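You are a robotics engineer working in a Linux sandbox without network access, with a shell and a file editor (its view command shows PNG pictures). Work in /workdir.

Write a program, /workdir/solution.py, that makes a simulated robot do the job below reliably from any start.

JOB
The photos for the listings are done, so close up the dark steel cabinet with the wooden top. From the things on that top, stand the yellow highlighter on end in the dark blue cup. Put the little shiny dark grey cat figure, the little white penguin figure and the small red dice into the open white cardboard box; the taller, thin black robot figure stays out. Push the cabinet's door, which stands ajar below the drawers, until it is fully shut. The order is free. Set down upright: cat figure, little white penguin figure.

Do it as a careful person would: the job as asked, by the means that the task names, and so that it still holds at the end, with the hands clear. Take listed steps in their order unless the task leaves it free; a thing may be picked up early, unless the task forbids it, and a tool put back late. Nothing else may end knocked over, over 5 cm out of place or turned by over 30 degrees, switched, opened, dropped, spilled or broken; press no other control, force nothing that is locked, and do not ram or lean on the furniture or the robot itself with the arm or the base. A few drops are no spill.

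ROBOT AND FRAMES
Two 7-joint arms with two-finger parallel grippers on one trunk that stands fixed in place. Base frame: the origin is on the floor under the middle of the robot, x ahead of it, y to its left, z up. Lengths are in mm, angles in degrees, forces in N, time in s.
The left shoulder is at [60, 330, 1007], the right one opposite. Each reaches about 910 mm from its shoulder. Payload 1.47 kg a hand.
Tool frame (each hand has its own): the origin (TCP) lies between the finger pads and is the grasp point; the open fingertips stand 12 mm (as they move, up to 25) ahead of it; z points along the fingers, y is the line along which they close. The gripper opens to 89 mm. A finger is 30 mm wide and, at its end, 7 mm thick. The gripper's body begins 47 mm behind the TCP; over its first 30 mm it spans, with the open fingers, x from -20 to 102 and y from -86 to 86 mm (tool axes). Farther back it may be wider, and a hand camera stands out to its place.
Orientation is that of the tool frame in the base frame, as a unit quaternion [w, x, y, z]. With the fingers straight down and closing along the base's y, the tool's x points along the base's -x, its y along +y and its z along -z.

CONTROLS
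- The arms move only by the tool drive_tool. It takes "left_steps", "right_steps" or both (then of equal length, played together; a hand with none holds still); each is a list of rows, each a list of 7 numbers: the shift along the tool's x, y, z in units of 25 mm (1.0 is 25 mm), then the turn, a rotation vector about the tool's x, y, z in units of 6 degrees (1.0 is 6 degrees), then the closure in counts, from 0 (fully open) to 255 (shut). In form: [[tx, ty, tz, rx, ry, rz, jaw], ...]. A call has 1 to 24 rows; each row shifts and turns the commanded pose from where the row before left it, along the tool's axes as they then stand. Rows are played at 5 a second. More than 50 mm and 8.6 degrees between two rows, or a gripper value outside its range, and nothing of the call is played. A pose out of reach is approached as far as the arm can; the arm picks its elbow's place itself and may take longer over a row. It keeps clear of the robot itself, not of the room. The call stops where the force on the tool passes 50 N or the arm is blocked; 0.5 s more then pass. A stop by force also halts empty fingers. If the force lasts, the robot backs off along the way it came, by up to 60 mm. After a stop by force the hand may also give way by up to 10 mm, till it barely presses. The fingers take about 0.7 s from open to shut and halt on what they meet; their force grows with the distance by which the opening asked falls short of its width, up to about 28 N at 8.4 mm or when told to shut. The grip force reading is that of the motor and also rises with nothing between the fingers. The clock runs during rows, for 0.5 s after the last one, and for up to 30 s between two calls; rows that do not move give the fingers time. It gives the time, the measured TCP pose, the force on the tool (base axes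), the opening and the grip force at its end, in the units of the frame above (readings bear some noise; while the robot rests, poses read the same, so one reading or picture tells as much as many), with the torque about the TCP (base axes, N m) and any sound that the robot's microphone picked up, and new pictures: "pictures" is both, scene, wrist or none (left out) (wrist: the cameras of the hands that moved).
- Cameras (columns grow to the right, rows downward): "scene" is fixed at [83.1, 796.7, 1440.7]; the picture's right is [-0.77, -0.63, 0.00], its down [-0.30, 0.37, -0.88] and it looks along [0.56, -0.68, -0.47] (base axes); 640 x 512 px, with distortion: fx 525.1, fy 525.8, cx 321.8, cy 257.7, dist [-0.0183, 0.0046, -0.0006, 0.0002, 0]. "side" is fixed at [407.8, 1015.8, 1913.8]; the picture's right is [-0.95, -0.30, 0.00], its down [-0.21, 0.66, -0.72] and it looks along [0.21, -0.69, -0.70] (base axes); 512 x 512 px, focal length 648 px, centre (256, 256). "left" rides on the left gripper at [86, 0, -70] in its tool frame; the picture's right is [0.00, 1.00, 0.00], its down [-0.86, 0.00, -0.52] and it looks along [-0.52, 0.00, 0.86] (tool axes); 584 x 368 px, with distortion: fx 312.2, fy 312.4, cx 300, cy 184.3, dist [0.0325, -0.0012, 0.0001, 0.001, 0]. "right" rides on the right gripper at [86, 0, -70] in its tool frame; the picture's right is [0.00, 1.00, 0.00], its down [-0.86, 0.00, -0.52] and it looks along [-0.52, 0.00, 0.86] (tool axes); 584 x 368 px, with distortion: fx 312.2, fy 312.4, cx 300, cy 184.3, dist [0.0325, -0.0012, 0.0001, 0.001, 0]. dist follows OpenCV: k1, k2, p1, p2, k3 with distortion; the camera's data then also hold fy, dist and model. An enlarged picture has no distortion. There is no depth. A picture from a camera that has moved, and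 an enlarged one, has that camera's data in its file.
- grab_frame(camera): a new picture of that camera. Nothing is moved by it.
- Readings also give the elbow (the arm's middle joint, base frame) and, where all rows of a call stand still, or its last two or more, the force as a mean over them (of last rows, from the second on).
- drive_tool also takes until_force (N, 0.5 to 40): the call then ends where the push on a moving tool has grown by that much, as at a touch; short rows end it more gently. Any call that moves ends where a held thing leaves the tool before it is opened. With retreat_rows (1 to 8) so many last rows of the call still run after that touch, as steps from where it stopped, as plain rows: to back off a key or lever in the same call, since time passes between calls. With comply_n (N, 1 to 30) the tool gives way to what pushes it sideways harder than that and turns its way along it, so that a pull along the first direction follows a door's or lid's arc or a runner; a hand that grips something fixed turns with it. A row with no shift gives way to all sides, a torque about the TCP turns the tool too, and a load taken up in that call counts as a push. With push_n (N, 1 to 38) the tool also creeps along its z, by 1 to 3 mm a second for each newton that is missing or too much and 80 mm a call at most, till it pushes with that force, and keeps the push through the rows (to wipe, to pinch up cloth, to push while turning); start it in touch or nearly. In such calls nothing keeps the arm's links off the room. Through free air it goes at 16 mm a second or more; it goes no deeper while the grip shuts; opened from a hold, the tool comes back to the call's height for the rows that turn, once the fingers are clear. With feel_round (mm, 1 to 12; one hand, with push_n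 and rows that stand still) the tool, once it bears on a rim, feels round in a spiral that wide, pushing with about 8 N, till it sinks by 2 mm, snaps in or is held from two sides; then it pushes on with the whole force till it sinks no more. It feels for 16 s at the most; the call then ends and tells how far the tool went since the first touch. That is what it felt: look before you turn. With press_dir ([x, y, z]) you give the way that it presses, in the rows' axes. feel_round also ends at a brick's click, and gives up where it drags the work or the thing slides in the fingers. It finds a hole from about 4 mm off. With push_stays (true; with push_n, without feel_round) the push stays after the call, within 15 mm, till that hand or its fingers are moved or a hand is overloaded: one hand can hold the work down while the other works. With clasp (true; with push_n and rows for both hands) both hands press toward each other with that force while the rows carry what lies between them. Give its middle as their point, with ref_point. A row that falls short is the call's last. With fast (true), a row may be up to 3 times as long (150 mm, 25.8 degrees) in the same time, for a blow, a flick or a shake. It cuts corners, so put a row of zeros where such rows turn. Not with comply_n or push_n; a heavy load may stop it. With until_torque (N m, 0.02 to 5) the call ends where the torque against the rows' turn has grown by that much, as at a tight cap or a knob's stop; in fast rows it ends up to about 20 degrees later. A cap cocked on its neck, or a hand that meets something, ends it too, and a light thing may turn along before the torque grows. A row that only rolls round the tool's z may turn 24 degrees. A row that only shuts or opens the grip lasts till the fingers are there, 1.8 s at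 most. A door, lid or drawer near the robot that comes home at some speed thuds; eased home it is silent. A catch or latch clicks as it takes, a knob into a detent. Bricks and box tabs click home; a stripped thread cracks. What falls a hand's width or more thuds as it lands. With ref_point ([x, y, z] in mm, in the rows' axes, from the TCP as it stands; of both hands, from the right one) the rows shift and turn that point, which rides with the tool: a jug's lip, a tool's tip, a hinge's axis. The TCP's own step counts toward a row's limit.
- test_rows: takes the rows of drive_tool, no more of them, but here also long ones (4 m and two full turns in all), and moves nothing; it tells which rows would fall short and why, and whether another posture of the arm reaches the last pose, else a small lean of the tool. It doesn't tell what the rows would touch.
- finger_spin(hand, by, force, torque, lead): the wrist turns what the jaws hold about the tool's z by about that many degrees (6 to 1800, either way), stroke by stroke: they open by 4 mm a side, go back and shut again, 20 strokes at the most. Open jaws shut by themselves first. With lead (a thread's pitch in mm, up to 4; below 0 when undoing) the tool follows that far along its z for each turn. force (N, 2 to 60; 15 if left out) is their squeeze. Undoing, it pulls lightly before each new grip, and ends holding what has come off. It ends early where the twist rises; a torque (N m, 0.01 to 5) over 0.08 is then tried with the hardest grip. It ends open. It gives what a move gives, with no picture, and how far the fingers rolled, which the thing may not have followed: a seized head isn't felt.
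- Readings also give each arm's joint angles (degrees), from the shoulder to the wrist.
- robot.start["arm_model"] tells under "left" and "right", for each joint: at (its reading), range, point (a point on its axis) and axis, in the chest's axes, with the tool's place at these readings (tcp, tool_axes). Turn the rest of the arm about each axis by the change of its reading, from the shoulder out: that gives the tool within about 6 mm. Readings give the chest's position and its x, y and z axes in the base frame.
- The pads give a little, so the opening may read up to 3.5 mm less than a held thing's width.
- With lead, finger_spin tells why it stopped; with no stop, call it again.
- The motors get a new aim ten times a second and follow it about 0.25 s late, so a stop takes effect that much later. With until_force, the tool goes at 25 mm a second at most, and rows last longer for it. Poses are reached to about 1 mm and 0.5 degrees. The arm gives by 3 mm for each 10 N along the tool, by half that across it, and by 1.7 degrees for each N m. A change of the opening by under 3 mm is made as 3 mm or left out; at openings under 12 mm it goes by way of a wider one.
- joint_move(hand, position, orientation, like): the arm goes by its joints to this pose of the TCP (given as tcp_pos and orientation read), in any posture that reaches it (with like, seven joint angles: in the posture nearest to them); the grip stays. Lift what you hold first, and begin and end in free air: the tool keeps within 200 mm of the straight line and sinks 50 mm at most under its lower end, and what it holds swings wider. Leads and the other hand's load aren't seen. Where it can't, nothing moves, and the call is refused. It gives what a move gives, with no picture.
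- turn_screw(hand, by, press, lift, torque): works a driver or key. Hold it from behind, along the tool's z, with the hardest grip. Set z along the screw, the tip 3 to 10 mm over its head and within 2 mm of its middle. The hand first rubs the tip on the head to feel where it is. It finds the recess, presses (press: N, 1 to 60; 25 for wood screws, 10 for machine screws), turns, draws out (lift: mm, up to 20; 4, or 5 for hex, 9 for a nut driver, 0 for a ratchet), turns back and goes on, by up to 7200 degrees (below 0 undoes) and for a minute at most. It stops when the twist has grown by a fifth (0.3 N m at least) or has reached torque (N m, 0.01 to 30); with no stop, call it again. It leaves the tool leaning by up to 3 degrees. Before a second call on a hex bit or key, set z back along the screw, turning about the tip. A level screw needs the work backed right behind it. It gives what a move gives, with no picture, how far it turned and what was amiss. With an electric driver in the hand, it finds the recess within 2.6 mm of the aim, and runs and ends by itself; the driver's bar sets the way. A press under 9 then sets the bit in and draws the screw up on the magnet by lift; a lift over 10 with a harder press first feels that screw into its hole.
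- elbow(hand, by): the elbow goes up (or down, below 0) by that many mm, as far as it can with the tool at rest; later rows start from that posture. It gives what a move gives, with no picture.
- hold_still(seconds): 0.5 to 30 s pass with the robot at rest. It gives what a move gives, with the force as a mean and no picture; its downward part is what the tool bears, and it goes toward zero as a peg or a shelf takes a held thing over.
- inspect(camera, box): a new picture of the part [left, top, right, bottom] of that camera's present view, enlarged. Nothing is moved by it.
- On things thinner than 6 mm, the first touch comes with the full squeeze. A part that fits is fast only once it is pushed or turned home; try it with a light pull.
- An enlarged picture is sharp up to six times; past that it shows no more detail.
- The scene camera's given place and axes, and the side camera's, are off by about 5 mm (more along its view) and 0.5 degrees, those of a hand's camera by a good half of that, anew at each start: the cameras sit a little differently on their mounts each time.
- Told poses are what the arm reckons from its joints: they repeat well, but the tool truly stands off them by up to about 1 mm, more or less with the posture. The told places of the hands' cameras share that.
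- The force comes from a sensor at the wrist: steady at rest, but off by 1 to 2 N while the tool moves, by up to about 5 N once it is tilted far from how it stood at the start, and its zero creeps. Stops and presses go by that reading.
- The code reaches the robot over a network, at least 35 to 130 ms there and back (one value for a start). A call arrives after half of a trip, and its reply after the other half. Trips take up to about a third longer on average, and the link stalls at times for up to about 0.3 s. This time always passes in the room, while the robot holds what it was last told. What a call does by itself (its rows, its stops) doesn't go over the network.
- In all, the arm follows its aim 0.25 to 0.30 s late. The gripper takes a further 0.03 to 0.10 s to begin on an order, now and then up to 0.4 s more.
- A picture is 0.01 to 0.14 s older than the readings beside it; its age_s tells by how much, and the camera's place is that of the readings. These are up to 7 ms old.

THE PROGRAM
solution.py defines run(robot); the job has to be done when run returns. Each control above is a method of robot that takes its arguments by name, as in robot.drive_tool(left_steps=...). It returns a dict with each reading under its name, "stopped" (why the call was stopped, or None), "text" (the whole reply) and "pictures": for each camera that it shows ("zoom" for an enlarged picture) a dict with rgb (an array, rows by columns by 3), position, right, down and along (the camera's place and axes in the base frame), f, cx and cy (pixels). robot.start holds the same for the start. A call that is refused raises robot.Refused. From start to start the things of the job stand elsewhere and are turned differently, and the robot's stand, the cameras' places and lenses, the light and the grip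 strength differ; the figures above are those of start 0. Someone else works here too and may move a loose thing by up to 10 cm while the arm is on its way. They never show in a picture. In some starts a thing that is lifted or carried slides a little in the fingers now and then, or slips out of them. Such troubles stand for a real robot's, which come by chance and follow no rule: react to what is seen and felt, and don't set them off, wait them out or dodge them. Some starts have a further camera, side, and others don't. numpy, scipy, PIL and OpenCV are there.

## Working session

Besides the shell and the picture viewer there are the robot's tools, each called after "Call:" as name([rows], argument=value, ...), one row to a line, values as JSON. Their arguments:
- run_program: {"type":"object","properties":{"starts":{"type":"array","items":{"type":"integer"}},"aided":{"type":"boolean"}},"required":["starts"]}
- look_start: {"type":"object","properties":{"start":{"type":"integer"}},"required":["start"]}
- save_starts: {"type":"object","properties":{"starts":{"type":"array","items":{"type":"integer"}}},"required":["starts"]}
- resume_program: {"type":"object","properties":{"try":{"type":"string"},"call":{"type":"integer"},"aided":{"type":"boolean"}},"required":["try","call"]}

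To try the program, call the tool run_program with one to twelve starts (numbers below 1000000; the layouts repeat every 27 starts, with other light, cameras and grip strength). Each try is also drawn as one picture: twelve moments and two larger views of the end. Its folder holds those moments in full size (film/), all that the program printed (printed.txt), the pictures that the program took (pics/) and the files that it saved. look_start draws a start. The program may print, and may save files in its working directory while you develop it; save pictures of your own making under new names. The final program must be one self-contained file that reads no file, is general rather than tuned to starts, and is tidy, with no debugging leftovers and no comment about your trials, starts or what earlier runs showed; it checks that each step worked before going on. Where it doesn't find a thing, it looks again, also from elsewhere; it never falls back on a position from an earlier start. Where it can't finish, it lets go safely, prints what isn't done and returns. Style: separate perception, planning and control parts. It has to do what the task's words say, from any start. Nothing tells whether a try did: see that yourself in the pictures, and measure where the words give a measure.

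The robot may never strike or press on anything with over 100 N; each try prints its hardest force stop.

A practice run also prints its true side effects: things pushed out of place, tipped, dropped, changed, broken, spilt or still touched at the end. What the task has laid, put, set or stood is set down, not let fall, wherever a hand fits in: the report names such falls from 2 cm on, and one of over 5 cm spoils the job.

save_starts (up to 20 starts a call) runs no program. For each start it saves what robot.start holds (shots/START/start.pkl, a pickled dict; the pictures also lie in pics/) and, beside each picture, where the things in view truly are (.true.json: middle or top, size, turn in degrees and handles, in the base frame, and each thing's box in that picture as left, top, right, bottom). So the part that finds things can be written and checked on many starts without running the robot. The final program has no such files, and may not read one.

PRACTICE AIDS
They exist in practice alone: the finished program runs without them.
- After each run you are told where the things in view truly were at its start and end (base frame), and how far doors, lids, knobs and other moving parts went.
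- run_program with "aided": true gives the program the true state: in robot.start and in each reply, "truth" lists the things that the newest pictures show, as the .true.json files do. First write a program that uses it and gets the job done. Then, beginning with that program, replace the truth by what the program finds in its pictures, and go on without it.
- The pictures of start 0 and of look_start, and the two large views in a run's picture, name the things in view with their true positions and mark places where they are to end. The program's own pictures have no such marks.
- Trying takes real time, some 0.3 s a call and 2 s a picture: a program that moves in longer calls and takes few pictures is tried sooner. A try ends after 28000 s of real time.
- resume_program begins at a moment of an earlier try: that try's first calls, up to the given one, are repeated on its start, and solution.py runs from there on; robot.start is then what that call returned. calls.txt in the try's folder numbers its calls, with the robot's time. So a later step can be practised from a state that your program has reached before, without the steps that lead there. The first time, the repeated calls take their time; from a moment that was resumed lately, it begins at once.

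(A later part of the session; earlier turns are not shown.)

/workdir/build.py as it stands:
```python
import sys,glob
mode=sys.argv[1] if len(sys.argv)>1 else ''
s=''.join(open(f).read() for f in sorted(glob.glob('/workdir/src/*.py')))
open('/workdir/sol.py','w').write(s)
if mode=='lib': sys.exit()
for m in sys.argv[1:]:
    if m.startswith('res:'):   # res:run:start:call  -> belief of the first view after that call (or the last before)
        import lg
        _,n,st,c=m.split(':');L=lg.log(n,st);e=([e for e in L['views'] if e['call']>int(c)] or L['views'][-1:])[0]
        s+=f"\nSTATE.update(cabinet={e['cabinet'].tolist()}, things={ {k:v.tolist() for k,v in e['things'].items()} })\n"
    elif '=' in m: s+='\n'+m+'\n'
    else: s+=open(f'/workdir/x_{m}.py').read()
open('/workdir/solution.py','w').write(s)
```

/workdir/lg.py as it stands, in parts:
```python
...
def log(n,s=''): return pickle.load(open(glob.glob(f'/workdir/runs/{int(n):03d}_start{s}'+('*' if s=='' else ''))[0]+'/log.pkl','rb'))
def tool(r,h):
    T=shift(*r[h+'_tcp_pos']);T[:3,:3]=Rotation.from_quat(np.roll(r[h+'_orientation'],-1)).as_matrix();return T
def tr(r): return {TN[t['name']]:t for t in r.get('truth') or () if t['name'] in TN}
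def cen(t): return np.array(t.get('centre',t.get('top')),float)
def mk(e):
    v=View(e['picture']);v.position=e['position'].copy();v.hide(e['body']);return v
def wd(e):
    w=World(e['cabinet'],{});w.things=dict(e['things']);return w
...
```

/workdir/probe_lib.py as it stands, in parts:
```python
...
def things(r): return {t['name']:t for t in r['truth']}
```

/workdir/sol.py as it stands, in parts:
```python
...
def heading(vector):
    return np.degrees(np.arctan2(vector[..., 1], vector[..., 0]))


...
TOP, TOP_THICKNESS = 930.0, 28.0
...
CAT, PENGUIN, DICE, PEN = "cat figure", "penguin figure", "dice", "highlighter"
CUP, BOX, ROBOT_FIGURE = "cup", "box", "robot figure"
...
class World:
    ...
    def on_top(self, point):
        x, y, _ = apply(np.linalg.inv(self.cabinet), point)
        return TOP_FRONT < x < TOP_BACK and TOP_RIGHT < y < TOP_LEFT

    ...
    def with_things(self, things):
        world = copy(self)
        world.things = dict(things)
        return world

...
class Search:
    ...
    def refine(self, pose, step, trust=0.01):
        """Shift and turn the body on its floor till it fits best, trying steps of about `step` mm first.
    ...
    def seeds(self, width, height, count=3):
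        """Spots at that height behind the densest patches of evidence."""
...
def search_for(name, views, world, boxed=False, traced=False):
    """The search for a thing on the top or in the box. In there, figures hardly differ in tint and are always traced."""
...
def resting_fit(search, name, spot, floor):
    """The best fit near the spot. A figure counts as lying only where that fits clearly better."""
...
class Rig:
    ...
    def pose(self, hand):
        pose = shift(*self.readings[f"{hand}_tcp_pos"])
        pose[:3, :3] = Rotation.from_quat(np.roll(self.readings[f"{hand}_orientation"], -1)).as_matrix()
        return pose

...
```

Call:
run_program(starts=[58,59,61,63,64,66,68,69], aided=true)

```text
start 58: the program ran to its end; ended at 363 s after 244 calls; force stops 0; side effects: none; picture: runs/017_start58/film.png
truly, at the start (base frame, mm): highlighter middle [643.0, -29.0, 937.0], turned -165.0 degrees; pen cup top [847.0, 296.0, 934.0], turned -103.0 degrees; little cat figure middle [724.0, -124.0, 955.0], turned 22.0 degrees; open white box top [812.0, 109.0, 933.0], turned 169.0 degrees; little penguin figure middle [616.0, -128.0, 950.0], turned -11.0 degrees; dice middle [682.0, 294.0, 939.0], turned 170.0 degrees; second cabinet door middle [484.0, -171.0, 382.0], turned to 25.0 degrees (shut 0.0, open 110.0); light tent button middle [547.0, -235.0, 1130.0], slid to -0.0 (shut 0.0, open 2.0)
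truly, at the end (base frame, mm): highlighter middle [851.0, 295.0, 983.0], turned 58.0 degrees; pen cup top [847.0, 296.0, 934.0], turned -103.0 degrees; little cat figure middle [852.0, 81.0, 958.0], turned 44.0 degrees; open white box top [812.0, 108.0, 933.0], turned 169.0 degrees; little penguin figure middle [831.0, 118.0, 953.0], turned 48.0 degrees; dice middle [796.0, 102.0, 942.0], turned 49.0 degrees; second cabinet door middle [619.0, -197.0, 382.0], turned to -0.0 degrees (shut 0.0, open 110.0)
truly, parts that move: second cabinet door turns from 0 (shut) to 110 (open) degrees: 25 at the start, -0 to 25 on the way, -0 at the end; light tent button slides from 0 (shut) to 2 (open) mm: -0 at the start, -0 to -0 on the way, -0 at the end; third cabinet shallow drawer slides from 0 (shut) to 320 (open) mm: 0 at the start, 0 to 0 on the way, 0 at the end; second cabinet shallow drawer slides from 0 (shut) to 320 (open) mm: 0 at the start, 0 to 0 on the way, 0 at the end; second cabinet tool drawer slides from 0 (shut) to 320 (open) mm: 0 at the start, 0 to 0 on the way, 0 at the end; second cabinet lowest drawer slides from 0 (shut) to 320 (open) mm: 0 at the start, 0 to 0 on the way, 0 at the end; third cabinet tool drawer slides from 0 (shut) to 320 (open) mm: 0 at the start, 0 to 0 on the way, 0 at the end; third cabinet lowest drawer slides from 0 (shut) to 320 (open) mm: 0 at the start, 0 to 0 on the way, 0 at the end
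All done.

start 59: the program ran to its end; ended at 435 s after 306 calls; force stops 0; side effects: none; picture: runs/017_start59/film.png
truly, at the start (base frame, mm): highlighter middle [406.0, 635.0, 937.0], turned 30.0 degrees; pen cup top [267.0, 703.0, 934.0], turned 25.0 degrees; little cat figure middle [499.0, 682.0, 955.0], turned -40.0 degrees; open white box top [316.0, 883.0, 933.0], turned 111.0 degrees; little penguin figure middle [415.0, 436.0, 950.0], turned 89.0 degrees; dice middle [371.0, 726.0, 939.0], turned 111.0 degrees; second cabinet door middle [357.0, 257.0, 382.0], turned to 25.0 degrees (shut 0.0, open 110.0); light tent button middle [448.0, 257.0, 1130.0], slid to -0.0 (shut 0.0, open 2.0)
truly, at the end (base frame, mm): highlighter middle [265.0, 692.0, 984.0], turned -97.0 degrees; pen cup top [266.0, 702.0, 934.0], turned 25.0 degrees; little cat figure middle [284.0, 902.0, 958.0], turned -126.0 degrees; open white box top [316.0, 883.0, 933.0], turned 111.0 degrees; little penguin figure middle [331.0, 848.0, 953.0], turned 161.0 degrees; dice middle [332.0, 892.0, 942.0], turned 95.0 degrees; second cabinet door middle [470.0, 334.0, 382.0], turned to -0.0 degrees (shut 0.0, open 110.0); brush cup middle [266.0, 702.0, 985.0], turned 25.0 degrees
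truly, parts that move: second cabinet door turns from 0 (shut) to 110 (open) degrees: 25 at the start, -0 to 25 on the way, -0 at the end; light tent button slides from 0 (shut) to 2 (open) mm: -0 at the start, -0 to -0 on the way, -0 at the end; third cabinet shallow drawer slides from 0 (shut) to 320 (open) mm: 0 at the start, 0 to 0 on the way, 0 at the end; second cabinet shallow drawer slides from 0 (shut) to 320 (open) mm: 0 at the start, 0 to 0 on the way, 0 at the end; second cabinet tool drawer slides from 0 (shut) to 320 (open) mm: 0 at the start, 0 to 0 on the way, 0 at the end; second cabinet lowest drawer slides from 0 (shut) to 320 (open) mm: 0 at the start, 0 to 0 on the way, 0 at the end; third cabinet tool drawer slides from 0 (shut) to 320 (open) mm: 0 at the start, 0 to 0 on the way, 0 at the end; third cabinet lowest drawer slides from 0 (shut) to 320 (open) mm: 0 at the start, 0 to 0 on the way, 0 at the end
Looking again, since the left arm left its path: stopped (left hand): the held thing left the tool; the commanded pose is now the measured one
Looking again, since the left hand fell short by 10 mm: stopped in row 5 (left hand): the held thing left the tool; the commanded pose is now the measured one
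All done.

start 61: the program ran to its end; ended at 407 s after 289 calls; force stops 0; side effects: none; picture: runs/017_start61/film.png
truly, at the start (base frame, mm): highlighter middle [647.0, -155.0, 937.0], turned 1.0 degrees; pen cup top [665.0, 218.0, 934.0], turned -76.0 degrees; little cat figure middle [702.0, -5.0, 955.0], turned -137.0 degrees; open white box top [902.0, 187.0, 933.0], turned 115.0 degrees; little penguin figure middle [769.0, -167.0, 950.0], turned -99.0 degrees; dice middle [766.0, 174.0, 939.0], turned -56.0 degrees; second cabinet door middle [434.0, -221.0, 382.0], turned to 25.0 degrees (shut 0.0, open 110.0); light tent button middle [497.0, -285.0, 1130.0], slid to -0.0 (shut 0.0, open 2.0); brush cup middle [665.0, 218.0, 985.0], turned -76.0 degrees
truly, at the end (base frame, mm): highlighter middle [659.0, 228.0, 981.0], turned -52.0 degrees; pen cup top [665.0, 218.0, 934.0], turned -76.0 degrees; little cat figure middle [868.0, 224.0, 958.0], turned 34.0 degrees; open white box top [902.0, 187.0, 933.0], turned 115.0 degrees; little penguin figure middle [911.0, 161.0, 953.0], turned -73.0 degrees; dice middle [905.0, 198.0, 942.0], turned -100.0 degrees; second cabinet door middle [569.0, -247.0, 382.0], turned to -0.0 degrees (shut 0.0, open 110.0); light tent button middle [497.0, -285.0, 1130.0], slid to -0.0 (shut 0.0, open 2.0)
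truly, parts that move: second cabinet door turns from 0 (shut) to 110 (open) degrees: 25 at the start, -0 to 25 on the way, -0 at the end; light tent button slides from 0 (shut) to 2 (open) mm: -0 at the start, -0 to -0 on the way, -0 at the end; turntable button slides from 0 (shut) to 2 (open) mm: -0 at the start, -0 to -0 on the way, -0 at the end; turntable plate turns from 0 (shut) to 360 (open) degrees: -0 at the start, -0 to -0 on the way, -0 at the end; third cabinet shallow drawer slides from 0 (shut) to 320 (open) mm: 0 at the start, 0 to 0 on the way, 0 at the end; second cabinet shallow drawer slides from 0 (shut) to 320 (open) mm: 0 at the start, 0 to 0 on the way, 0 at the end; second cabinet tool drawer slides from 0 (shut) to 320 (open) mm: 0 at the start, 0 to 0 on the way, 0 at the end; second cabinet lowest drawer slides from 0 (shut) to 320 (open) mm: 0 at the start, 0 to 0 on the way, 0 at the end
Looking again, since the cat figure is not in the hand
All done.

start 63: the program ran to its end; ended at 377 s after 258 calls; force stops 0; side effects: none; picture: runs/017_start63/film.png
truly, at the start (base frame, mm): highlighter middle [467.0, 491.0, 937.0], turned -152.0 degrees; little cat figure middle [593.0, 507.0, 955.0], turned -6.0 degrees; open white box top [419.0, 643.0, 933.0], turned -160.0 degrees; little penguin figure middle [275.0, 546.0, 950.0], turned 66.0 degrees; dice middle [315.0, 705.0, 939.0], turned -19.0 degrees; second cabinet door middle [393.0, 222.0, 382.0], turned to 25.0 degrees (shut 0.0, open 110.0); light tent button middle [483.0, 221.0, 1130.0], slid to -0.0 (shut 0.0, open 2.0); turntable button middle [654.0, 138.0, 988.0], slid to -0.0 (shut 0.0, open 2.0); open box middle [419.0, 643.0, 960.0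], turned -160.0 degrees
truly, at the end (base frame, mm): highlighter middle [346.0, 806.0, 982.0], turned 174.0 degrees; little cat figure middle [365.0, 646.0, 958.0], turned -7.0 degrees; open white box top [419.0, 643.0, 933.0], turned -161.0 degrees; little penguin figure middle [432.0, 670.0, 953.0], turned 145.0 degrees; dice middle [406.0, 627.0, 942.0], turned -164.0 degrees; second cabinet door middle [506.0, 299.0, 382.0], turned to -0.0 degrees (shut 0.0, open 110.0); open box middle [419.0, 643.0, 960.0], turned -161.0 degrees; brush cup middle [333.0, 798.0, 985.0], turned 125.0 degrees
truly, parts that move: second cabinet door turns from 0 (shut) to 110 (open) degrees: 25 at the start, -0 to 25 on the way, -0 at the end; light tent button slides from 0 (shut) to 2 (open) mm: -0 at the start, -0 to -0 on the way, -0 at the end; turntable button slides from 0 (shut) to 2 (open) mm: -0 at the start, -0 to -0 on the way, -0 at the end; third cabinet shallow drawer slides from 0 (shut) to 320 (open) mm: 0 at the start, 0 to 0 on the way, 0 at the end; second cabinet shallow drawer slides from 0 (shut) to 320 (open) mm: 0 at the start, 0 to 0 on the way, 0 at the end; turntable plate turns from 0 (shut) to 360 (open) degrees: -0 at the start, -0 to -0 on the way, -0 at the end; second cabinet tool drawer slides from 0 (shut) to 320 (open) mm: 0 at the start, 0 to 0 on the way, 0 at the end; second cabinet lowest drawer slides from 0 (shut) to 320 (open) mm: 0 at the start, 0 to 0 on the way, 0 at the end
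All done.

start 64: the program ran to its end; ended at 433 s after 303 calls; force stops 0; side effects: none; picture: runs/017_start64/film.png
truly, at the start (base frame, mm): highlighter middle [581.0, -75.0, 937.0], turned 72.0 degrees; pen cup top [604.0, 71.0, 934.0], turned 88.0 degrees; little cat figure middle [724.0, -48.0, 955.0], turned -137.0 degrees; open white box top [840.0, 72.0, 933.0], turned -28.0 degrees; little penguin figure middle [756.0, -279.0, 950.0], turned -35.0 degrees; dice middle [678.0, 116.0, 939.0], turned 166.0 degrees; second cabinet door middle [434.0, -321.0, 382.0], turned to 25.0 degrees (shut 0.0, open 110.0); light tent button middle [497.0, -385.0, 1130.0], slid to -0.0 (shut 0.0, open 2.0); brush cup middle [604.0, 71.0, 985.0], turned 88.0 degrees
truly, at the end (base frame, mm): highlighter middle [593.0, 80.0, 981.0], turned -5.0 degrees; pen cup top [604.0, 71.0, 934.0], turned 88.0 degrees; little cat figure middle [836.0, 59.0, 958.0], turned 163.0 degrees; little penguin figure middle [796.0, 78.0, 953.0], turned 72.0 degrees; dice middle [830.0, 101.0, 942.0], turned -84.0 degrees; second cabinet door middle [569.0, -346.0, 382.0], turned to -0.0 degrees (shut 0.0, open 110.0); light tent button middle [497.0, -385.0, 1130.0], slid to -0.0 (shut 0.0, open 2.0)
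truly, parts that move: second cabinet door turns from 0 (shut) to 110 (open) degrees: 25 at the start, -0 to 25 on the way, -0 at the end; light tent button slides from 0 (shut) to 2 (open) mm: -0 at the start, -0 to -0 on the way, -0 at the end; turntable button slides from 0 (shut) to 2 (open) mm: -0 at the start, -0 to -0 on the way, -0 at the end; third cabinet shallow drawer slides from 0 (shut) to 320 (open) mm: 0 at the start, 0 to 0 on the way, 0 at the end; turntable plate turns from 0 (shut) to 360 (open) degrees: -0 at the start, -0 to -0 on the way, -0 at the end; second cabinet shallow drawer slides from 0 (shut) to 320 (open) mm: 0 at the start, 0 to 0 on the way, 0 at the end; second cabinet tool drawer slides from 0 (shut) to 320 (open) mm: 0 at the start, 0 to 0 on the way, 0 at the end; second cabinet lowest drawer slides from 0 (shut) to 320 (open) mm: 0 at the start, 0 to 0 on the way, 0 at the end
All done.

start 66: the program ran to its end; ended at 426 s after 287 calls; force stops 0; side effects: none; picture: runs/017_start66/film.png
truly, at the start (base frame, mm): highlighter middle [529.0, -134.0, 937.0], turned -110.0 degrees; pen cup top [657.0, -106.0, 934.0], turned 139.0 degrees; little cat figure middle [802.0, -309.0, 955.0], turned 14.0 degrees; open white box top [841.0, 42.0, 933.0], turned 48.0 degrees; little penguin figure middle [555.0, -337.0, 950.0], turned -131.0 degrees; dice middle [714.0, 38.0, 939.0], turned 21.0 degrees; second cabinet door middle [384.0, -371.0, 382.0], turned to 25.0 degrees (shut 0.0, open 110.0); light tent button middle [447.0, -435.0, 1130.0], slid to -0.0 (shut 0.0, open 2.0); brush cup middle [657.0, -106.0, 985.0], turned 139.0 degrees
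truly, at the end (base frame, mm): highlighter middle [661.0, -93.0, 982.0], turned -88.0 degrees; pen cup top [657.0, -106.0, 934.0], turned 139.0 degrees; little cat figure middle [811.0, 25.0, 958.0], turned 75.0 degrees; open white box top [842.0, 43.0, 933.0], turned 48.0 degrees; little penguin figure middle [860.0, 64.0, 953.0], turned -86.0 degrees; dice middle [851.0, 23.0, 942.0], turned 53.0 degrees; second cabinet door middle [519.0, -397.0, 382.0], turned to -0.0 degrees (shut 0.0, open 110.0); light tent button middle [447.0, -435.0, 1130.0], slid to -0.0 (shut 0.0, open 2.0)
truly, parts that move: second cabinet door turns from 0 (shut) to 110 (open) degrees: 25 at the start, -0 to 25 on the way, -0 at the end; light tent button slides from 0 (shut) to 2 (open) mm: -0 at the start, -0 to -0 on the way, -0 at the end; turntable button slides from 0 (shut) to 2 (open) mm: -0 at the start, -0 to -0 on the way, -0 at the end; third cabinet shallow drawer slides from 0 (shut) to 320 (open) mm: 0 at the start, 0 to 0 on the way, 0 at the end; turntable plate turns from 0 (shut) to 360 (open) degrees: -0 at the start, -0 to -0 on the way, -0 at the end; second cabinet shallow drawer slides from 0 (shut) to 320 (open) mm: 0 at the start, 0 to 0 on the way, 0 at the end; second cabinet tool drawer slides from 0 (shut) to 320 (open) mm: 0 at the start, 0 to 0 on the way, 0 at the end; third cabinet tool drawer slides from 0 (shut) to 320 (open) mm: 0 at the start, 0 to 0 on the way, 0 at the end
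Looking again, since the dice is not where it was
All done.

start 68: the program ran to its end; ended at 459 s after 297 calls; force stops 0; side effects: none; picture: runs/017_start68/film.png
truly, at the start (base frame, mm): highlighter middle [653.0, 23.0, 937.0], turned 173.0 degrees; pen cup top [711.0, 342.0, 934.0], turned -98.0 degrees; little cat figure middle [856.0, -79.0, 955.0], turned -156.0 degrees; open white box top [908.0, 258.0, 933.0], turned 140.0 degrees; little penguin figure middle [720.0, 122.0, 950.0], turned -115.0 degrees; dice middle [861.0, 34.0, 939.0], turned 87.0 degrees; second cabinet door middle [484.0, -171.0, 382.0], turned to 25.0 degrees (shut 0.0, open 110.0); light tent button middle [547.0, -235.0, 1130.0], slid to -0.0 (shut 0.0, open 2.0); turntable button middle [610.0, -415.0, 988.0], slid to -0.0 (shut 0.0, open 2.0)
truly, at the end (base frame, mm): highlighter middle [720.0, 332.0, 983.0], turned -45.0 degrees; little cat figure middle [934.0, 237.0, 958.0], turned -62.0 degrees; open white box top [908.0, 258.0, 933.0], turned 140.0 degrees; little penguin figure middle [876.0, 269.0, 953.0], turned -132.0 degrees; dice middle [918.0, 277.0, 942.0], turned 85.0 degrees; second cabinet door middle [619.0, -197.0, 382.0], turned to -0.0 degrees (shut 0.0, open 110.0)
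truly, parts that move: second cabinet door turns from 0 (shut) to 110 (open) degrees: 25 at the start, -0 to 25 on the way, -0 at the end; light tent button slides from 0 (shut) to 2 (open) mm: -0 at the start, -0 to -0 on the way, -0 at the end; turntable button slides from 0 (shut) to 2 (open) mm: -0 at the start, -0 to -0 on the way, -0 at the end; turntable plate turns from 0 (shut) to 360 (open) degrees: -0 at the start, -0 to -0 on the way, -0 at the end; third cabinet shallow drawer slides from 0 (shut) to 320 (open) mm: 0 at the start, 0 to 0 on the way, 0 at the end; second cabinet shallow drawer slides from 0 (shut) to 320 (open) mm: 0 at the start, 0 to 0 on the way, 0 at the end; second cabinet tool drawer slides from 0 (shut) to 320 (open) mm: 0 at the start, 0 to 0 on the way, 0 at the end; second cabinet lowest drawer slides from 0 (shut) to 320 (open) mm: 0 at the start, 0 to 0 on the way, 0 at the end
All done.

start 69: the program ran to its end; ended at 897 s after 643 calls; force stops 0; side effects: mini penguin tipped; mini figure tipped; parts box tipped; mini penguin on the floor; parts box was pushed out of place; parts box was dropped, not set down; picture: runs/017_start69/film.png
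truly, at the start (base frame, mm): highlighter middle [727.0, -379.0, 937.0], turned 157.0 degrees; little cat figure middle [767.0, -168.0, 955.0], turned 114.0 degrees; open white box top [786.0, -6.0, 933.0], turned 96.0 degrees; little penguin figure middle [774.0, -270.0, 950.0], turned -70.0 degrees; dice middle [820.0, -207.0, 939.0], turned 2.0 degrees; second cabinet door middle [434.0, -421.0, 382.0], turned to 25.0 degrees (shut 0.0, open 110.0); light tent button middle [497.0, -485.0, 1130.0], slid to -0.0 (shut 0.0, open 2.0); brush cup middle [636.0, 170.0, 985.0], turned -169.0 degrees; turntable button middle [560.0, -665.0, 988.0], slid to -0.0 (shut 0.0, open 2.0)
truly, at the end (base frame, mm): highlighter middle [683.0, -105.0, 937.0], turned -61.0 degrees; little cat figure middle [422.0, -77.0, 13.0], turned -20.0 degrees; little penguin figure middle [316.0, -64.0, 8.0], turned -139.0 degrees; second cabinet door middle [434.0, -421.0, 382.0], turned to 25.0 degrees (shut 0.0, open 110.0); light tent button middle [497.0, -485.0, 1130.0], slid to -0.0 (shut 0.0, open 2.0); second cabinet shallow drawer middle [712.0, -444.0, 812.0], slid to 0.0 (shut 0.0, open 320.0); brush cup middle [636.0, 170.0, 985.0], turned -169.0 degrees; light tent cord middle [930.0, -250.0, 946.0]; second cabinet tool drawer middle [711.0, -444.0, 729.0], slid to 0.0 (shut 0.0, open 320.0)
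truly, parts that move: second cabinet door turns from 0 (shut) to 110 (open) degrees: 25 at the start, 25 to 25 on the way, 25 at the end; light tent button slides from 0 (shut) to 2 (open) mm: -0 at the start, -0 to -0 on the way, -0 at the end; turntable button slides from 0 (shut) to 2 (open) mm: -0 at the start, -0 to -0 on the way, -0 at the end; third cabinet shallow drawer slides from 0 (shut) to 320 (open) mm: 0 at the start, 0 to 0 on the way, 0 at the end; turntable plate turns from 0 (shut) to 360 (open) degrees: -0 at the start, -0 to -0 on the way, -0 at the end; second cabinet shallow drawer slides from 0 (shut) to 320 (open) mm: 0 at the start, 0 to 0 on the way, 0 at the end; second cabinet tool drawer slides from 0 (shut) to 320 (open) mm: 0 at the start, 0 to 0 on the way, 0 at the end; second cabinet lowest drawer slides from 0 (shut) to 320 (open) mm: 0 at the start, 0 to 0 on the way, 0 at the end
Looking again, since the right arm left its path: stopped (right hand): the held thing left the tool; the commanded pose is now the measured one
Looking again, since the left hand fell short by 14 mm: stopped in row 4 (left hand): the force on the tool changed by as much as was asked; the commanded pose now lies on the row's line, as far along as the tool got
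Looking again, since the left hand fell short by 15 mm: stopped in row 3 (left hand): the force on the tool changed by as much as was asked; the commanded pose now lies on the row's line, as far along as the tool got
Looking again, since the left hand fell short by 14 mm: stopped in row 4 (left hand): the force on the tool changed by as much as was asked; the commanded pose now lies on the row's line, as far along as the tool got
Looking again, since the highlighter is not where it was
Looking again, since the highlighter is not where it was
Looking again, since the highlighter is not where it was
Looking again, since the highlighter is not in the hand
No hand can bring the highlighter into the cup from where it is
Looking again, since the cat figure is not where it was
Looking again, since the cat figure is not in the hand
Looking again, since the cat figure is not in the hand
name)
    ~~~~~~~~~^^^^^^
  File "solution.py", line 1841, in stow
    if self.world.is_stowed(name) or not self.advance(name):
                                         ~~~~~~~~~~~~^^^^^^
  File "solution.py", line 1832, in advance
    self.pick(move)
    ~~~~~~~~~^^^^^^
  File "solution.py", line 1956, in outer
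    try: r = inner(self, *a, **k)
             ~~~~~^^^^^^^^^^^^^^^
  File "solution.py", line 1759, in pick
    way = self.descend(hand, way, [4, 3, 2, 1], name)
  File "solution.py", line 1741, in descend
    before, seen = world.things[name], tracked(name, [self.eyes.view(hand)], world)
                                                      ~~~~~~~~~~~~~~^^^^^^
  File "solution.py", line 1935, in _viewed
    if len(VIEWS) > MOST_VIEWS: raise RuntimeError('too many pictures')
                                ^^^^^^^^^^^^^^^^^^^^^^^^^^^^^^^^^^^^^^^
RuntimeError: too many pictures
```

```bash
cd /workdir && cut -c1-200 runs/017_start69/notes.txt | head -90
```

```text
0 #0 find_furniture [ 561.  -136.1] -0.2 door 25.0
22 #0 survey  cat[1,0] pen[0,-1] dic[-1,0] hig/L[1,2] rob[849,201] cup[0,0] box[0,1]
61 #18 pick high r cost 5.2 w22.4 h20 rest False
64 STOP 46 stopped (right hand): the held thing left the tool; the commanded pose
64 #44 set_down X the right arm left its path: stopped (right hand): the held thing left the tool; the commanded pose is now the
85 #46 survey  cat[1,0] pen[-2,1] dic[-1,0] hig/L[3,3] rob[848,201] cup[-1,1] box[-1,1]
126 #62 pick high r cost 6.2 w18.7 h65 rest True
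141    touch True dz3.9 w18.7
145 #85 set_down  hig/L[-5,-3] tilt 90
166 #94 pick X the highlighter is a little off
179 #108 pick X the left hand fell short by 14 mm: stopped in row 4 (left hand): the force on the tool changed by as much as w
190 #119 survey  cat[0,0] pen[-2,1] dic[-1,0] hig/L[4,-7] rob[848,200] cup[-1,1] box[229,164]
210 #130 pick X the left hand fell short by 15 mm: stopped in row 3 (left hand): the force on the tool changed by as much as w
221 #143 survey  cat[1,0] pen[-1,0] dic[-1,-1] hig/L[4,-6] rob[849,201] cup[0,1] box[229,165]
241 #154 pick X the left hand fell short by 14 mm: stopped in row 4 (left hand): the force on the tool changed by as much as w
253 #167 survey  cat[0,0] pen[-1,0] dic[0,-1] hig/L[4,-5] rob[848,200] cup[-1,1] box[226,158]
265 #178 pick X the highlighter is not where it was
277 #185 survey  cat[1,0] pen[-1,0] dic[-1,0] hig/L[3,-4] rob[848,200] cup[0,1] box[226,158]
290 #196 pick X the highlighter is not where it was
303 #203 survey  cat[1,0] pen[-2,1] dic[-1,0] hig/L[4,-4] rob[848,200] cup[0,1] box[226,158]
316 #214 pick X the highlighter is not where it was
328 #221 survey  cat[1,0] pen[-1,0] dic[-1,0] hig/L[-1,-1] rob[848,201] cup[-1,1] box[7,33]
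351 STOP 247 stopped in row 7 (left hand): the held thing left the tool; the comman
351 #232 pick X the highlighter is not in the hand
360 #247 survey  cat[1,0] pen[-1,0] dic[-1,0] hig/L[-2,-1] rob[642,-97] cup[-1,1] box[6,34]
402 #256 pick dice r cost 0.4 w19.1 h31 rest False
422    touch False dz2.8 w18.7
426 #280 set_down  dic[4,-4] tilt 0
442 #294 look_into_box  box[2,29] dic[2,0] missing []
461 #308 examine  pen[-1,0]
494 #322 pick peng r cost 0.1 w24.4 h33 rest False
504 #346 set_down X the right hand fell short by 12 mm: stopped in row 6 (right hand): the force on the tool changed by as much as
529 #364 look_into_box  box[-1,-1] dic[2,0] missing []
529 #354 find_container  box[-1,-1]
551    touch False dz1.7 w23.5
555 #376 set_down  pen[2,-2] tilt 0
569 #393 look_into_box  box[0,-1] dic[1,0] pen[0,0] missing []
590 #405 examine  cat[2,-1]
623 #420 pick cat  r cost 0.1 w16.7 h55 rest False
636    touch False dz1.6 w16.7
640 HEARD thud, thud, thud
640 #442 set_down  cat[93,-79]!TILT90 tilt 90
656 #454 look_into_box  box[97,-65] dic[135,28] pen/L[227,-69] cat/L[115,-107] missing []
664 #468 pick X the cat figure is a little off
678 #474 pick X the cat figure is not where it was
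708 #499 look_into_box  box[97,-65] dic[135,28] pen/L[228,-81] cat/L[125,-114] missing []
708 #485 survey  cat/L[125,-114] pen/L[228,-81] dic[135,28] hig/L[-2,0] rob[851,202] cup[0,1] box[97,-65]
734 #511 pick X the cat figure is a little off
740 #525 pick X the cat figure is a little off
757 #530 pick X the cat figure is not in the hand
788 #558 look_into_box  box[97,-65] dic[135,28] pen/L[229,-81] cat/L[124,-112] missing []
788 #544 survey  cat/L[124,-112] pen/L[229,-81] dic[135,28] hig/L[-2,0] rob[849,201] cup[0,1] box[97,-65]
813 #570 pick X the cat figure is a little off
830 #583 pick X the cat figure is not in the hand
863 #611 look_into_box  box[97,-65] dic[135,28] pen/L[230,-80] cat/L[125,-114] missing []
863 #597 survey  cat/L[125,-114] pen/L[230,-80] dic[135,28] hig/L[-1,0] rob[849,201] cup[0,1] box[97,-65]
887 #623 pick X the cat figure is a little off
```

View /workdir/runs/017_start69/film.png

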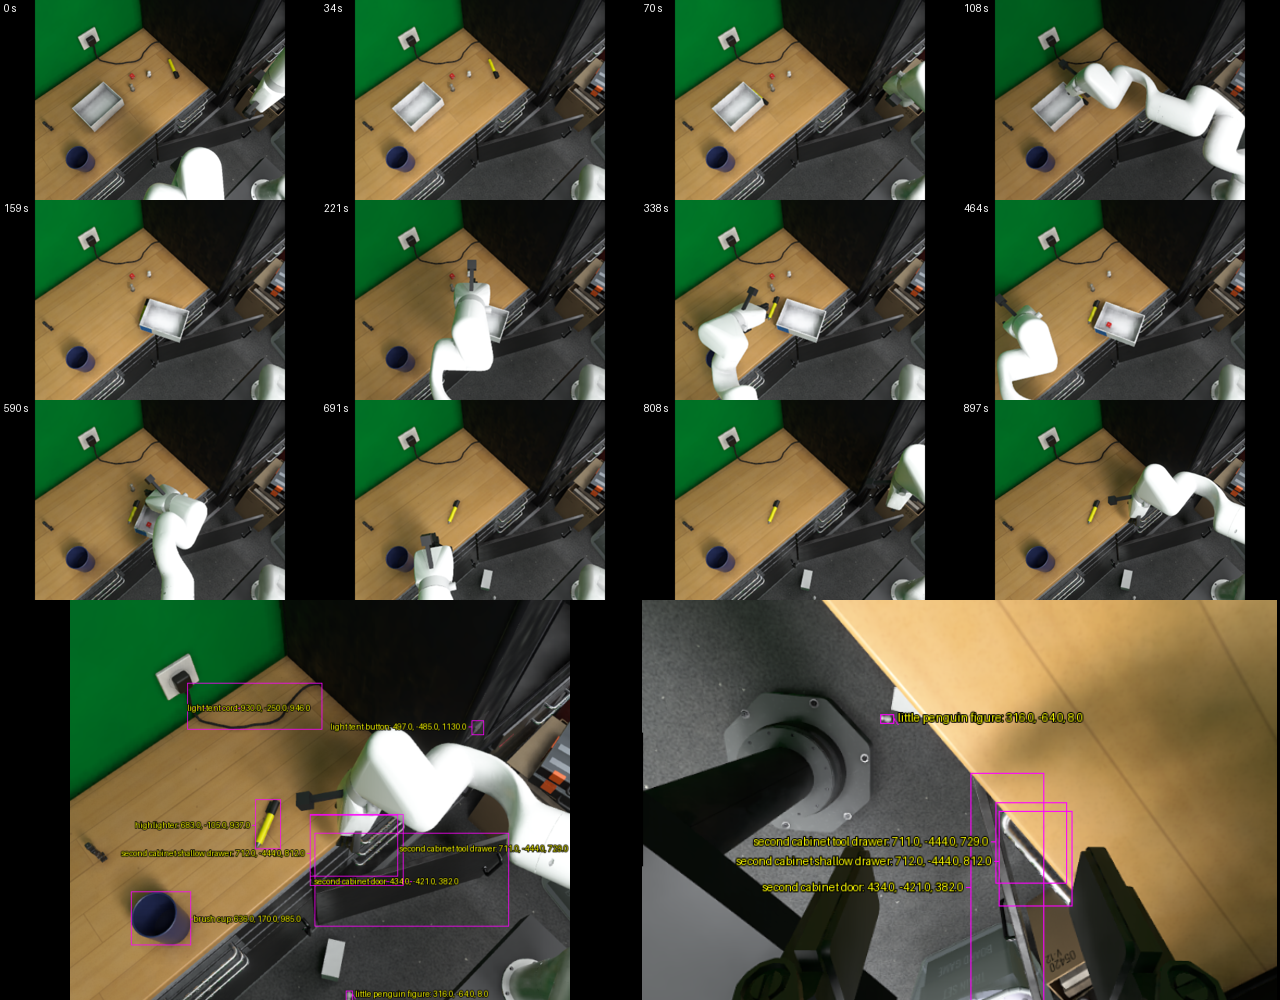

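```bash
cd /workdir && python3 build.py lib && python3 - <<'E'
from lg import *
L=log(17,69)
for i in range(36,100):
    e=L['log'][i];r=e['reply'];T=tool(r,'right');t=tr(r)
    s=''
    for n in (PEN,BOX):
        if n in t: s+=f" {n[:3]}{cen(t[n]).round()} y{t[n]['yaw']:.0f} t{t[n].get('tilt')}"
    print(i+1,e['control'][:5],e['tag'][:6],f"t{r['clock']:.0f}",T[:3,3].round(),f"w{r['right_gripper_width']}",np.array(r['right_wrist_force']),s,(r.get('stopped') or '')[:30],r.get('heard') or '')
E
```

```text
37 grab_ pick t52 [ 675. -356. 1002.] w42.9 [ 0.6  2.5 -0.5]  hig[ 727. -379.  937.] y157 t14 box[786.  -6. 960.] y96 t0  
38 drive pick t54 [ 681. -359.  980.] w42.9 [ 0.9  2.1 -0.3]  hig[ 727. -379.  937.] y157 t14 box[786.  -6. 960.] y96 t0  
39 grab_ pick t54 [ 681. -359.  980.] w42.9 [ 0.9  2.1 -0.3]  hig[ 727. -379.  937.] y157 t14 box[786.  -6. 960.] y96 t0  
40 drive pick t56 [ 684. -360.  966.] w42.9 [ 0.9  2.4 -0.3]  hig[ 727. -379.  937.] y157 t14 box[786.  -6. 960.] y96 t0  
41 grab_ pick t56 [ 684. -360.  966.] w42.9 [ 0.9  2.4 -0.3]  hig[ 727. -379.  937.] y157 t14 box[786.  -6. 960.] y96 t0  
42 drive pick t57 [ 686. -361.  958.] w42.9 [ 0.5  2.3 -0.3]  hig[ 727. -379.  937.] y157 t14 box[786.  -6. 960.] y96 t0  
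43 drive pick t58 [ 686. -362.  958.] w22.4 [ 0.8  2.2 -0.2]  hig[ 728. -378.  937.] y157 t14 box[786.  -6. 960.] y96 t0  
44 drive pick t61 [ 667. -353. 1031.] w22.4 [ 0.7  2.3 -0.8]  hig[ 709. -369. 1011.] y157 t14 box[786.  -6. 960.] y96 t0  
45 joint set_do t63 [ 699. -273. 1073.] w22.4 [ 0.8  1.9 -0.5]  hig[ 741. -287. 1051.] y147 t39 box[786.  -6. 960.] y96 t0  
46 joint set_do t64 [ 712. -183. 1104.] w0.0 [ 0.7  1.5 -0.4]  hig[ 774. -102.  940.] y-174 t54 box[786.  -6. 960.] y96 t0 stopped (right hand): the held 
47 joint survey t67 [ 599. -272. 1135.] w0.0 [ 0.8  1.8 -0.2]  hig[ 774. -102.  940.] y-174 t54 box[786.  -6. 960.] y96 t0  
48 joint survey t68 [ 436. -297. 1131.] w0.0 [ 0.3  1.1 -0.3]  hig[ 774. -102.  940.] y-174 t54 box[786.  -6. 933.] y96 tNone  
49 joint survey t70 [ 379. -417. 1127.] w0.0 [0.6 1.1 0. ]  hig[ 774. -102.  940.] y-174 t54 box[786.  -6. 933.] y96 tNone  
50 joint survey t71 [ 292. -491. 1121.] w0.0 [ 0.3  0.6 -0.2]  hig[ 774. -102.  940.] y-174 t54 box[786.  -6. 933.] y96 tNone  
51 joint survey t72 [ 200. -518. 1114.] w0.0 [0.1 0.7 0. ]  hig[ 774. -102.  940.] y-174 t54 box[786.  -6. 933.] y96 tNone  
52 joint survey t74 [ 126. -508. 1107.] w0.0 [-0.1  0.2 -0.3]  hig[ 774. -102.  940.] y-174 t54 box[786.  -6. 933.] y96 tNone  
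53 joint survey t76 [ 126. -508. 1107.] w0.0 [ 0.2  0.1 -0.3]  hig[ 774. -102.  940.] y-174 t54 box[786.  -6. 933.] y96 tNone  
54 joint survey t77 [ 126. -508. 1107.] w0.0 [ 0.3  0.  -0.4]  hig[ 774. -102.  940.] y-174 t54 box[786.  -6. 933.] y96 tNone  
55 joint survey t79 [ 126. -508. 1107.] w0.0 [0.2 0.2 0. ]  hig[ 774. -102.  940.] y-174 t54 box[786.  -6. 933.] y96 tNone  
56 joint survey t80 [ 126. -508. 1107.] w0.0 [ 0.2  0.  -0.2]  hig[ 774. -102.  940.] y-174 t54 box[786.  -6. 960.] y96 t0  
57 grab_ survey t80 [ 126. -508. 1107.] w0.0 [ 0.2  0.  -0.2]  hig[ 774. -102.  940.] y-174 t54 box[786.  -6. 960.] y96 t0  
58 joint survey t82 [ 126. -508. 1107.] w0.0 [ 0.4  0.2 -0.1]  hig[ 774. -102.  940.] y-174 t54 box[786.  -6. 960.] y96 t0  
59 grab_ survey t82 [ 126. -508. 1107.] w0.0 [ 0.4  0.2 -0.1]  hig[ 774. -102.  940.] y-174 t54 box[786.  -6. 960.] y96 t0  
60 joint survey t84 [ 126. -508. 1107.] w0.0 [0.1 0.3 0. ]  hig[ 774. -102.  940.] y-174 t54 box[786.  -6. 960.] y96 t0  
61 joint survey t85 [ 126. -508. 1107.] w0.0 [-0.2  0.  -0.2]  hig[ 774. -102.  940.] y-174 t54 box[786.  -6. 960.] y96 t0  
62 grab_ survey t85 [ 126. -508. 1107.] w0.0 [-0.2  0.  -0.2]  hig[ 774. -102.  940.] y-174 t54 box[786.  -6. 960.] y96 t0  
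63 joint pick t91 [ 126. -508. 1107.] w0.0 [ 0.2  0.5 -0.3]  hig[ 774. -102.  940.] y-174 t54 box[786.  -6. 960.] y96 t0  
64 joint pick t93 [ 126. -508. 1107.] w0.0 [ 0.   0.2 -0.1]  hig[ 774. -102.  940.] y-174 t54 box[786.  -6. 933.] y96 tNone  
65 joint pick t94 [ 126. -508. 1107.] w0.0 [0.1 0.4 0.1]  hig[ 774. -102.  940.] y-174 t54 box[786.  -6. 933.] y96 tNone  
66 joint pick t96 [ 125. -508. 1107.] w0.0 [0.3 0.3 0. ]  hig[ 774. -102.  940.] y-174 t54 box[786.  -6. 933.] y96 tNone  
67 joint pick t98 [ 125. -508. 1107.] w0.0 [0.1 0.3 0.1]  hig[ 774. -102.  940.] y-174 t54 box[786.  -6. 933.] y96 tNone  
68 joint pick t100 [ 210. -498. 1121.] w0.0 [-0.1  0.3 -0.3]  hig[ 774. -102.  940.] y-174 t54 box[786.  -6. 933.] y96 tNone  
69 joint pick t102 [ 295. -448. 1133.] w0.0 [ 0.3  0.8 -0.3]  hig[ 774. -102.  940.] y-174 t54 box[786.  -6. 933.] y96 tNone  
70 joint pick t103 [ 360. -358. 1143.] w0.0 [0.1 0.5 0.1]  hig[ 774. -102.  940.] y-174 t54 box[786.  -6. 933.] y96 tNone  
71 joint pick t105 [ 522. -314. 1152.] w0.0 [0.2 0.5 0. ]  hig[ 774. -102.  940.] y-174 t54 box[786.  -6. 933.] y96 tNone  
72 joint pick t107 [ 671. -225. 1116.] w0.0 [ 0.3  0.4 -0.2]  hig[ 774. -102.  940.] y-174 t54 box[786.  -6. 960.] y96 t0  
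73 joint pick t108 [ 775. -101. 1036.] w0.0 [0.2 0.6 0.1]  hig[ 774. -102.  940.] y-174 t54 box[786.  -6. 960.] y96 t0  
74 drive pick t110 [ 775. -101. 1036.] w42.0 [ 0.2  0.2 -0.1]  hig[ 774. -102.  940.] y-174 t54 box[786.  -6. 960.] y96 t0  
75 drive pick t111 [ 776. -100. 1036.] w42.0 [0.  0.4 0.3]  hig[ 774. -102.  940.] y-174 t54 box[786.  -6. 960.] y96 t0  
76 grab_ pick t111 [ 776. -100. 1036.] w42.0 [0.  0.4 0.3]  hig[ 774. -102.  940.] y-174 t54 box[786.  -6. 960.] y96 t0  
77 drive pick t113 [ 780. -102. 1005.] w42.0 [0.6 0.7 0.2]  hig[ 774. -102.  940.] y-174 t54 box[786.  -6. 960.] y96 t0  
78 grab_ pick t113 [ 780. -102. 1005.] w42.0 [0.6 0.7 0.2]  hig[ 774. -102.  940.] y-174 t54 box[786.  -6. 960.] y96 t0  
79 drive pick t115 [ 783. -100.  982.] w42.0 [0.1 0.5 0.1]  hig[ 774. -102.  940.] y-174 t54 box[786.  -6. 960.] y96 t0  
80 grab_ pick t115 [ 783. -100.  982.] w42.0 [0.1 0.5 0.1]  hig[ 774. -102.  940.] y-174 t54 box[786.  -6. 960.] y96 t0  
81 drive pick t117 [ 785. -101.  968.] w42.0 [0.  0.4 0.3]  hig[ 774. -102.  940.] y-174 t54 box[786.  -6. 960.] y96 t0  
82 grab_ pick t117 [ 785. -101.  968.] w42.0 [0.  0.4 0.3]  hig[ 774. -102.  940.] y-174 t54 box[786.  -6. 960.] y96 t0  
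83 drive pick t118 [ 786. -101.  961.] w42.0 [-0.1  0.3  0.1]  hig[ 774. -102.  940.] y-174 t54 box[786.  -6. 960.] y96 t0  
84 drive pick t124 [ 786. -101.  962.] w18.7 [0.5 0.7 2.7]  hig[ 774. -103.  940.] y-173 t70 box[784.  -8. 960.] y97 t0  
85 drive pick t126 [ 774. -103. 1033.] w18.7 [ 0.1  0.5 -0.7]  hig[ 767. -104. 1009.] y-172 t71 box[ 772.  -10. 1036.] y98 t11  
86 joint set_do t128 [ 752. -122. 1024.] w18.7 [ 0.   0.5 -0.7]  hig[ 745. -130. 1001.] y-151 t64 box[ 716.  -36. 1013.] y119 t7  
87 joint set_do t129 [ 725. -135. 1020.] w18.7 [ 0.   0.  -0.6]  hig[ 721. -147.  998.] y-128 t63 box[ 658.  -71. 1006.] y143 t8  
88 joint set_do t131 [ 694. -141. 1021.] w18.7 [ 0.  -0.5 -0.7]  hig[ 696. -154. 1000.] y-102 t65 box[ 607. -112. 1010.] y169 t8  
89 joint set_do t132 [ 663. -144. 1027.] w18.7 [-0.2 -1.  -0.8]  hig[ 670. -154. 1006.] y-76 t66 box[ 572. -156. 1018.] y-165 t5  
90 joint set_do t133 [ 644. -142. 1033.] w18.7 [-0.5 -0.9 -1.1]  hig[ 653. -150. 1011.] y-60 t64 box[ 560. -178. 1022.] y-150 t6  
91 drive set_do t136 [ 643. -138.  983.] w18.7 [-0.6 -1.  -0.7]  hig[ 650. -146.  960.] y-60 t69 box[ 558. -173.  979.] y-150 t1  
92 drive set_do t141 [ 642. -137.  963.] w18.7 [-0.6 -1.1  0.2]  hig[ 650. -144.  940.] y-60 t70 box[ 558. -172.  960.] y-150 t0 stopped in row 20 (right hand) 
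93 drive set_do t142 [ 642. -137.  963.] w42.9 [-0.7 -1.1 -0.2]  hig[ 653. -142.  939.] y-59 t90 box[ 557. -172.  960.] y-150 t0  
94 drive set_do t145 [ 644. -144. 1034.] w42.9 [-0.6 -1.  -0.1]  hig[ 653. -142.  939.] y-59 t90 box[ 557. -172.  960.] y-150 t0  
95 joint pick t148 [ 563. -222. 1106.] w42.9 [-0.4 -0.8 -0.3]  hig[ 653. -142.  939.] y-59 t90 box[ 557. -172.  960.] y-150 t0  
96 joint pick t150 [ 459. -288. 1143.] w42.9 [-0.3 -0.3  0.2]  hig[ 653. -142.  939.] y-59 t90 box[ 557. -172.  960.] y-150 t0  
97 joint pick t151 [ 415. -358. 1148.] w42.9 [-0.3 -0.1  0. ]  hig[ 653. -142.  939.] y-59 t90 box[ 557. -172.  960.] y-150 t0  
98 joint pick t153 [ 327. -458. 1145.] w42.9 [-0.4 -0.1  0. ]  hig[ 653. -142.  939.] y-59 t90 box[ 557. -172.  960.] y-150 t0  
99 joint pick t154 [ 222. -506. 1131.] w42.9 [-0.2  0.2  0.4]  hig[ 653. -142.  939.] y-59 t90 box[ 558. -172.  933.] y-150 tNone  
100 joint pick t155 [ 125. -507. 1107.] w42.9 [-0.4  0.5  0. ]  hig[ 653. -142.  939.] y-59 t90 box[ 558. -172.  933.] y-150 tNone  
```

```bash
cd /workdir && for s in 59 61 66; do echo == $s; grep -E "X |STOP|HEARD|pick|touch|TILT|MISS|survey" runs/017_start$s/notes.txt | cut -c1-170; done; python3 - <<'E'
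from lg import *
L=log(17,69)
V=[(i,e['call'],e['tag'],e['camera']) for i,e in enumerate(L['views'])]
es=[e for e in L['views'] if 119<e['call']<=130]
print([(e['call'],e['tag']) for e in es])
vs=[mk(e) for e in es if e['tag']=='survey'];w=wd(es[0])
seen=w.with_things({})
s=search_for(BOX,vs,seen)
for sp in s.seeds(100,TOP+45):
    f=resting_fit(s,BOX,sp,TOP);print('seed',sp,f.pose[:2,3],heading(f.pose[:3,0]),np.round(f[1:],2),w.on_top(f.pose[:3,3]))
f=s.refine(w.things[BOX],4,0.1);print('old',f.pose[:2,3],np.round(f[1:],2))
cv2.imwrite('v/a.png',np.hstack([v.rgb.astype(np.uint8) for v in vs])[...,::-1])
E
```

```text
== 59
23 #0 survey  cat[-3,2] pen/L[5,4]!TILT0 dic[0,2] hig/L[0,1] rob[211,992] cup[0,1] box[-1,1]
48 #19 pick high l cost 4.9 w15.9 h86 rest False
52 STOP 39 stopped (left hand): the held thing left the tool; the commanded pose 
52 HEARD thud
52 #36 set_down X the left arm left its path: stopped (left hand): the held thing left the tool; the commanded pose is now the m
59 #39 survey  cat[-2,0] pen/L[4,4]!TILT0 dic[-1,1] hig/L[0,1] rob[211,992] cup[0,1] box[-1,0]
81 #46 pick high l cost 3.9 w15.9 h20 rest False
102    touch False dz-0.7 w15.9
129 #82 pick dice l cost 0.0 w19.1 h27 rest False
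141 #97 set_down X the box is not where it was
153 STOP 118 stopped in row 5 (left hand): the held thing left the tool; the comman
154 #112 set_down X the left hand fell short by 10 mm: stopped in row 5 (left hand): the held thing left the tool; the commanded p
183 #119 survey  cat[-2,1] pen/L[5,3]!TILT0 dic[0,1] hig[1,9] rob[211,991] cup[0,-1] box[0,1]
232 #161 pick peng l cost 0.0 w24.4 h31 rest False
248    touch False dz1.8 w24.1
307 #224 pick cat  l cost 0.0 w16.5 h53 rest False
326    touch False dz1.7 w16.5
== 61
20 #0 survey  cat[1,2] pen[3,-4] dic[2,-3] hig/L[3,-5] rob[853,398] cup[1,-2] box[2,-2]
41 #17 pick high l cost 2.7 w16.0 h90 rest False
68    touch False dz-0.3 w16.0
101 #59 pick dice l cost 6.3 w19.2 h32 rest False
118    touch False dz-0.6 w19.2
153 #104 pick peng l cost 4.4 w15.2 h52 rest False
166    touch False dz2.0 w15.2
210 STOP 164 stopped in row 5 (left hand): the held thing left the tool; the comman
210 #148 pick X the cat figure is not in the hand
217 #164 survey  cat/L[1,0] pen[0,-1] dic[-4,0] hig[6,-12] rob[852,399] cup[0,-2] box[0,-2]
252 #183 pick cat  l cost 9.3 w15.2 h49 rest True
268    touch False dz1.7 w15.2
309 #224 pick cat  l cost 1.3 w13.5 h60 rest False
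322    touch False dz1.0 w13.2
== 66
21 #0 survey  cat[-1,-5] pen[-3,-4] dic[1,-2] hig/L[-6,-5] rob[800,248] cup[-1,-2] box[1,-3]
57 #18 pick high r cost 3.1 w16.0 h90 rest False
85    touch False dz1.1 w16.0
120 #72 pick X the dice is not where it was
127 #87 survey  cat[-2,-4] pen[-4,-3] dic[2,0] hig[-5,-11] rob[803,249] cup[-1,2] box[2,-3]
148 #95 pick dice l cost 1.7 w19.3 h32 rest False
166    touch False dz2.0 w19.3
218 #147 pick peng l cost 1.1 w16.0 h52 rest False
230    touch False dz2.2 w15.1
291 #194 pick cat  r cost 0.9 w15.1 h55 rest False
307    touch False dz2.5 w15.1
[(125, 'survey'), (127, 'survey'), (130, 'survey')]
seed [670.9 158.9 975. ] [611.1 188.8] 170.97630104337364 [8663.1    0.4   -0.8    0.5    0.4] True
seed [ 583.6 -104.2  975. ] [ 562.8 -134.4] 119.89939917554902 [12989.5     0.7     0.7     0.5     0.4] True
old [1247.8  327.4] [-13.  -1.   0.   0.   0.]
```

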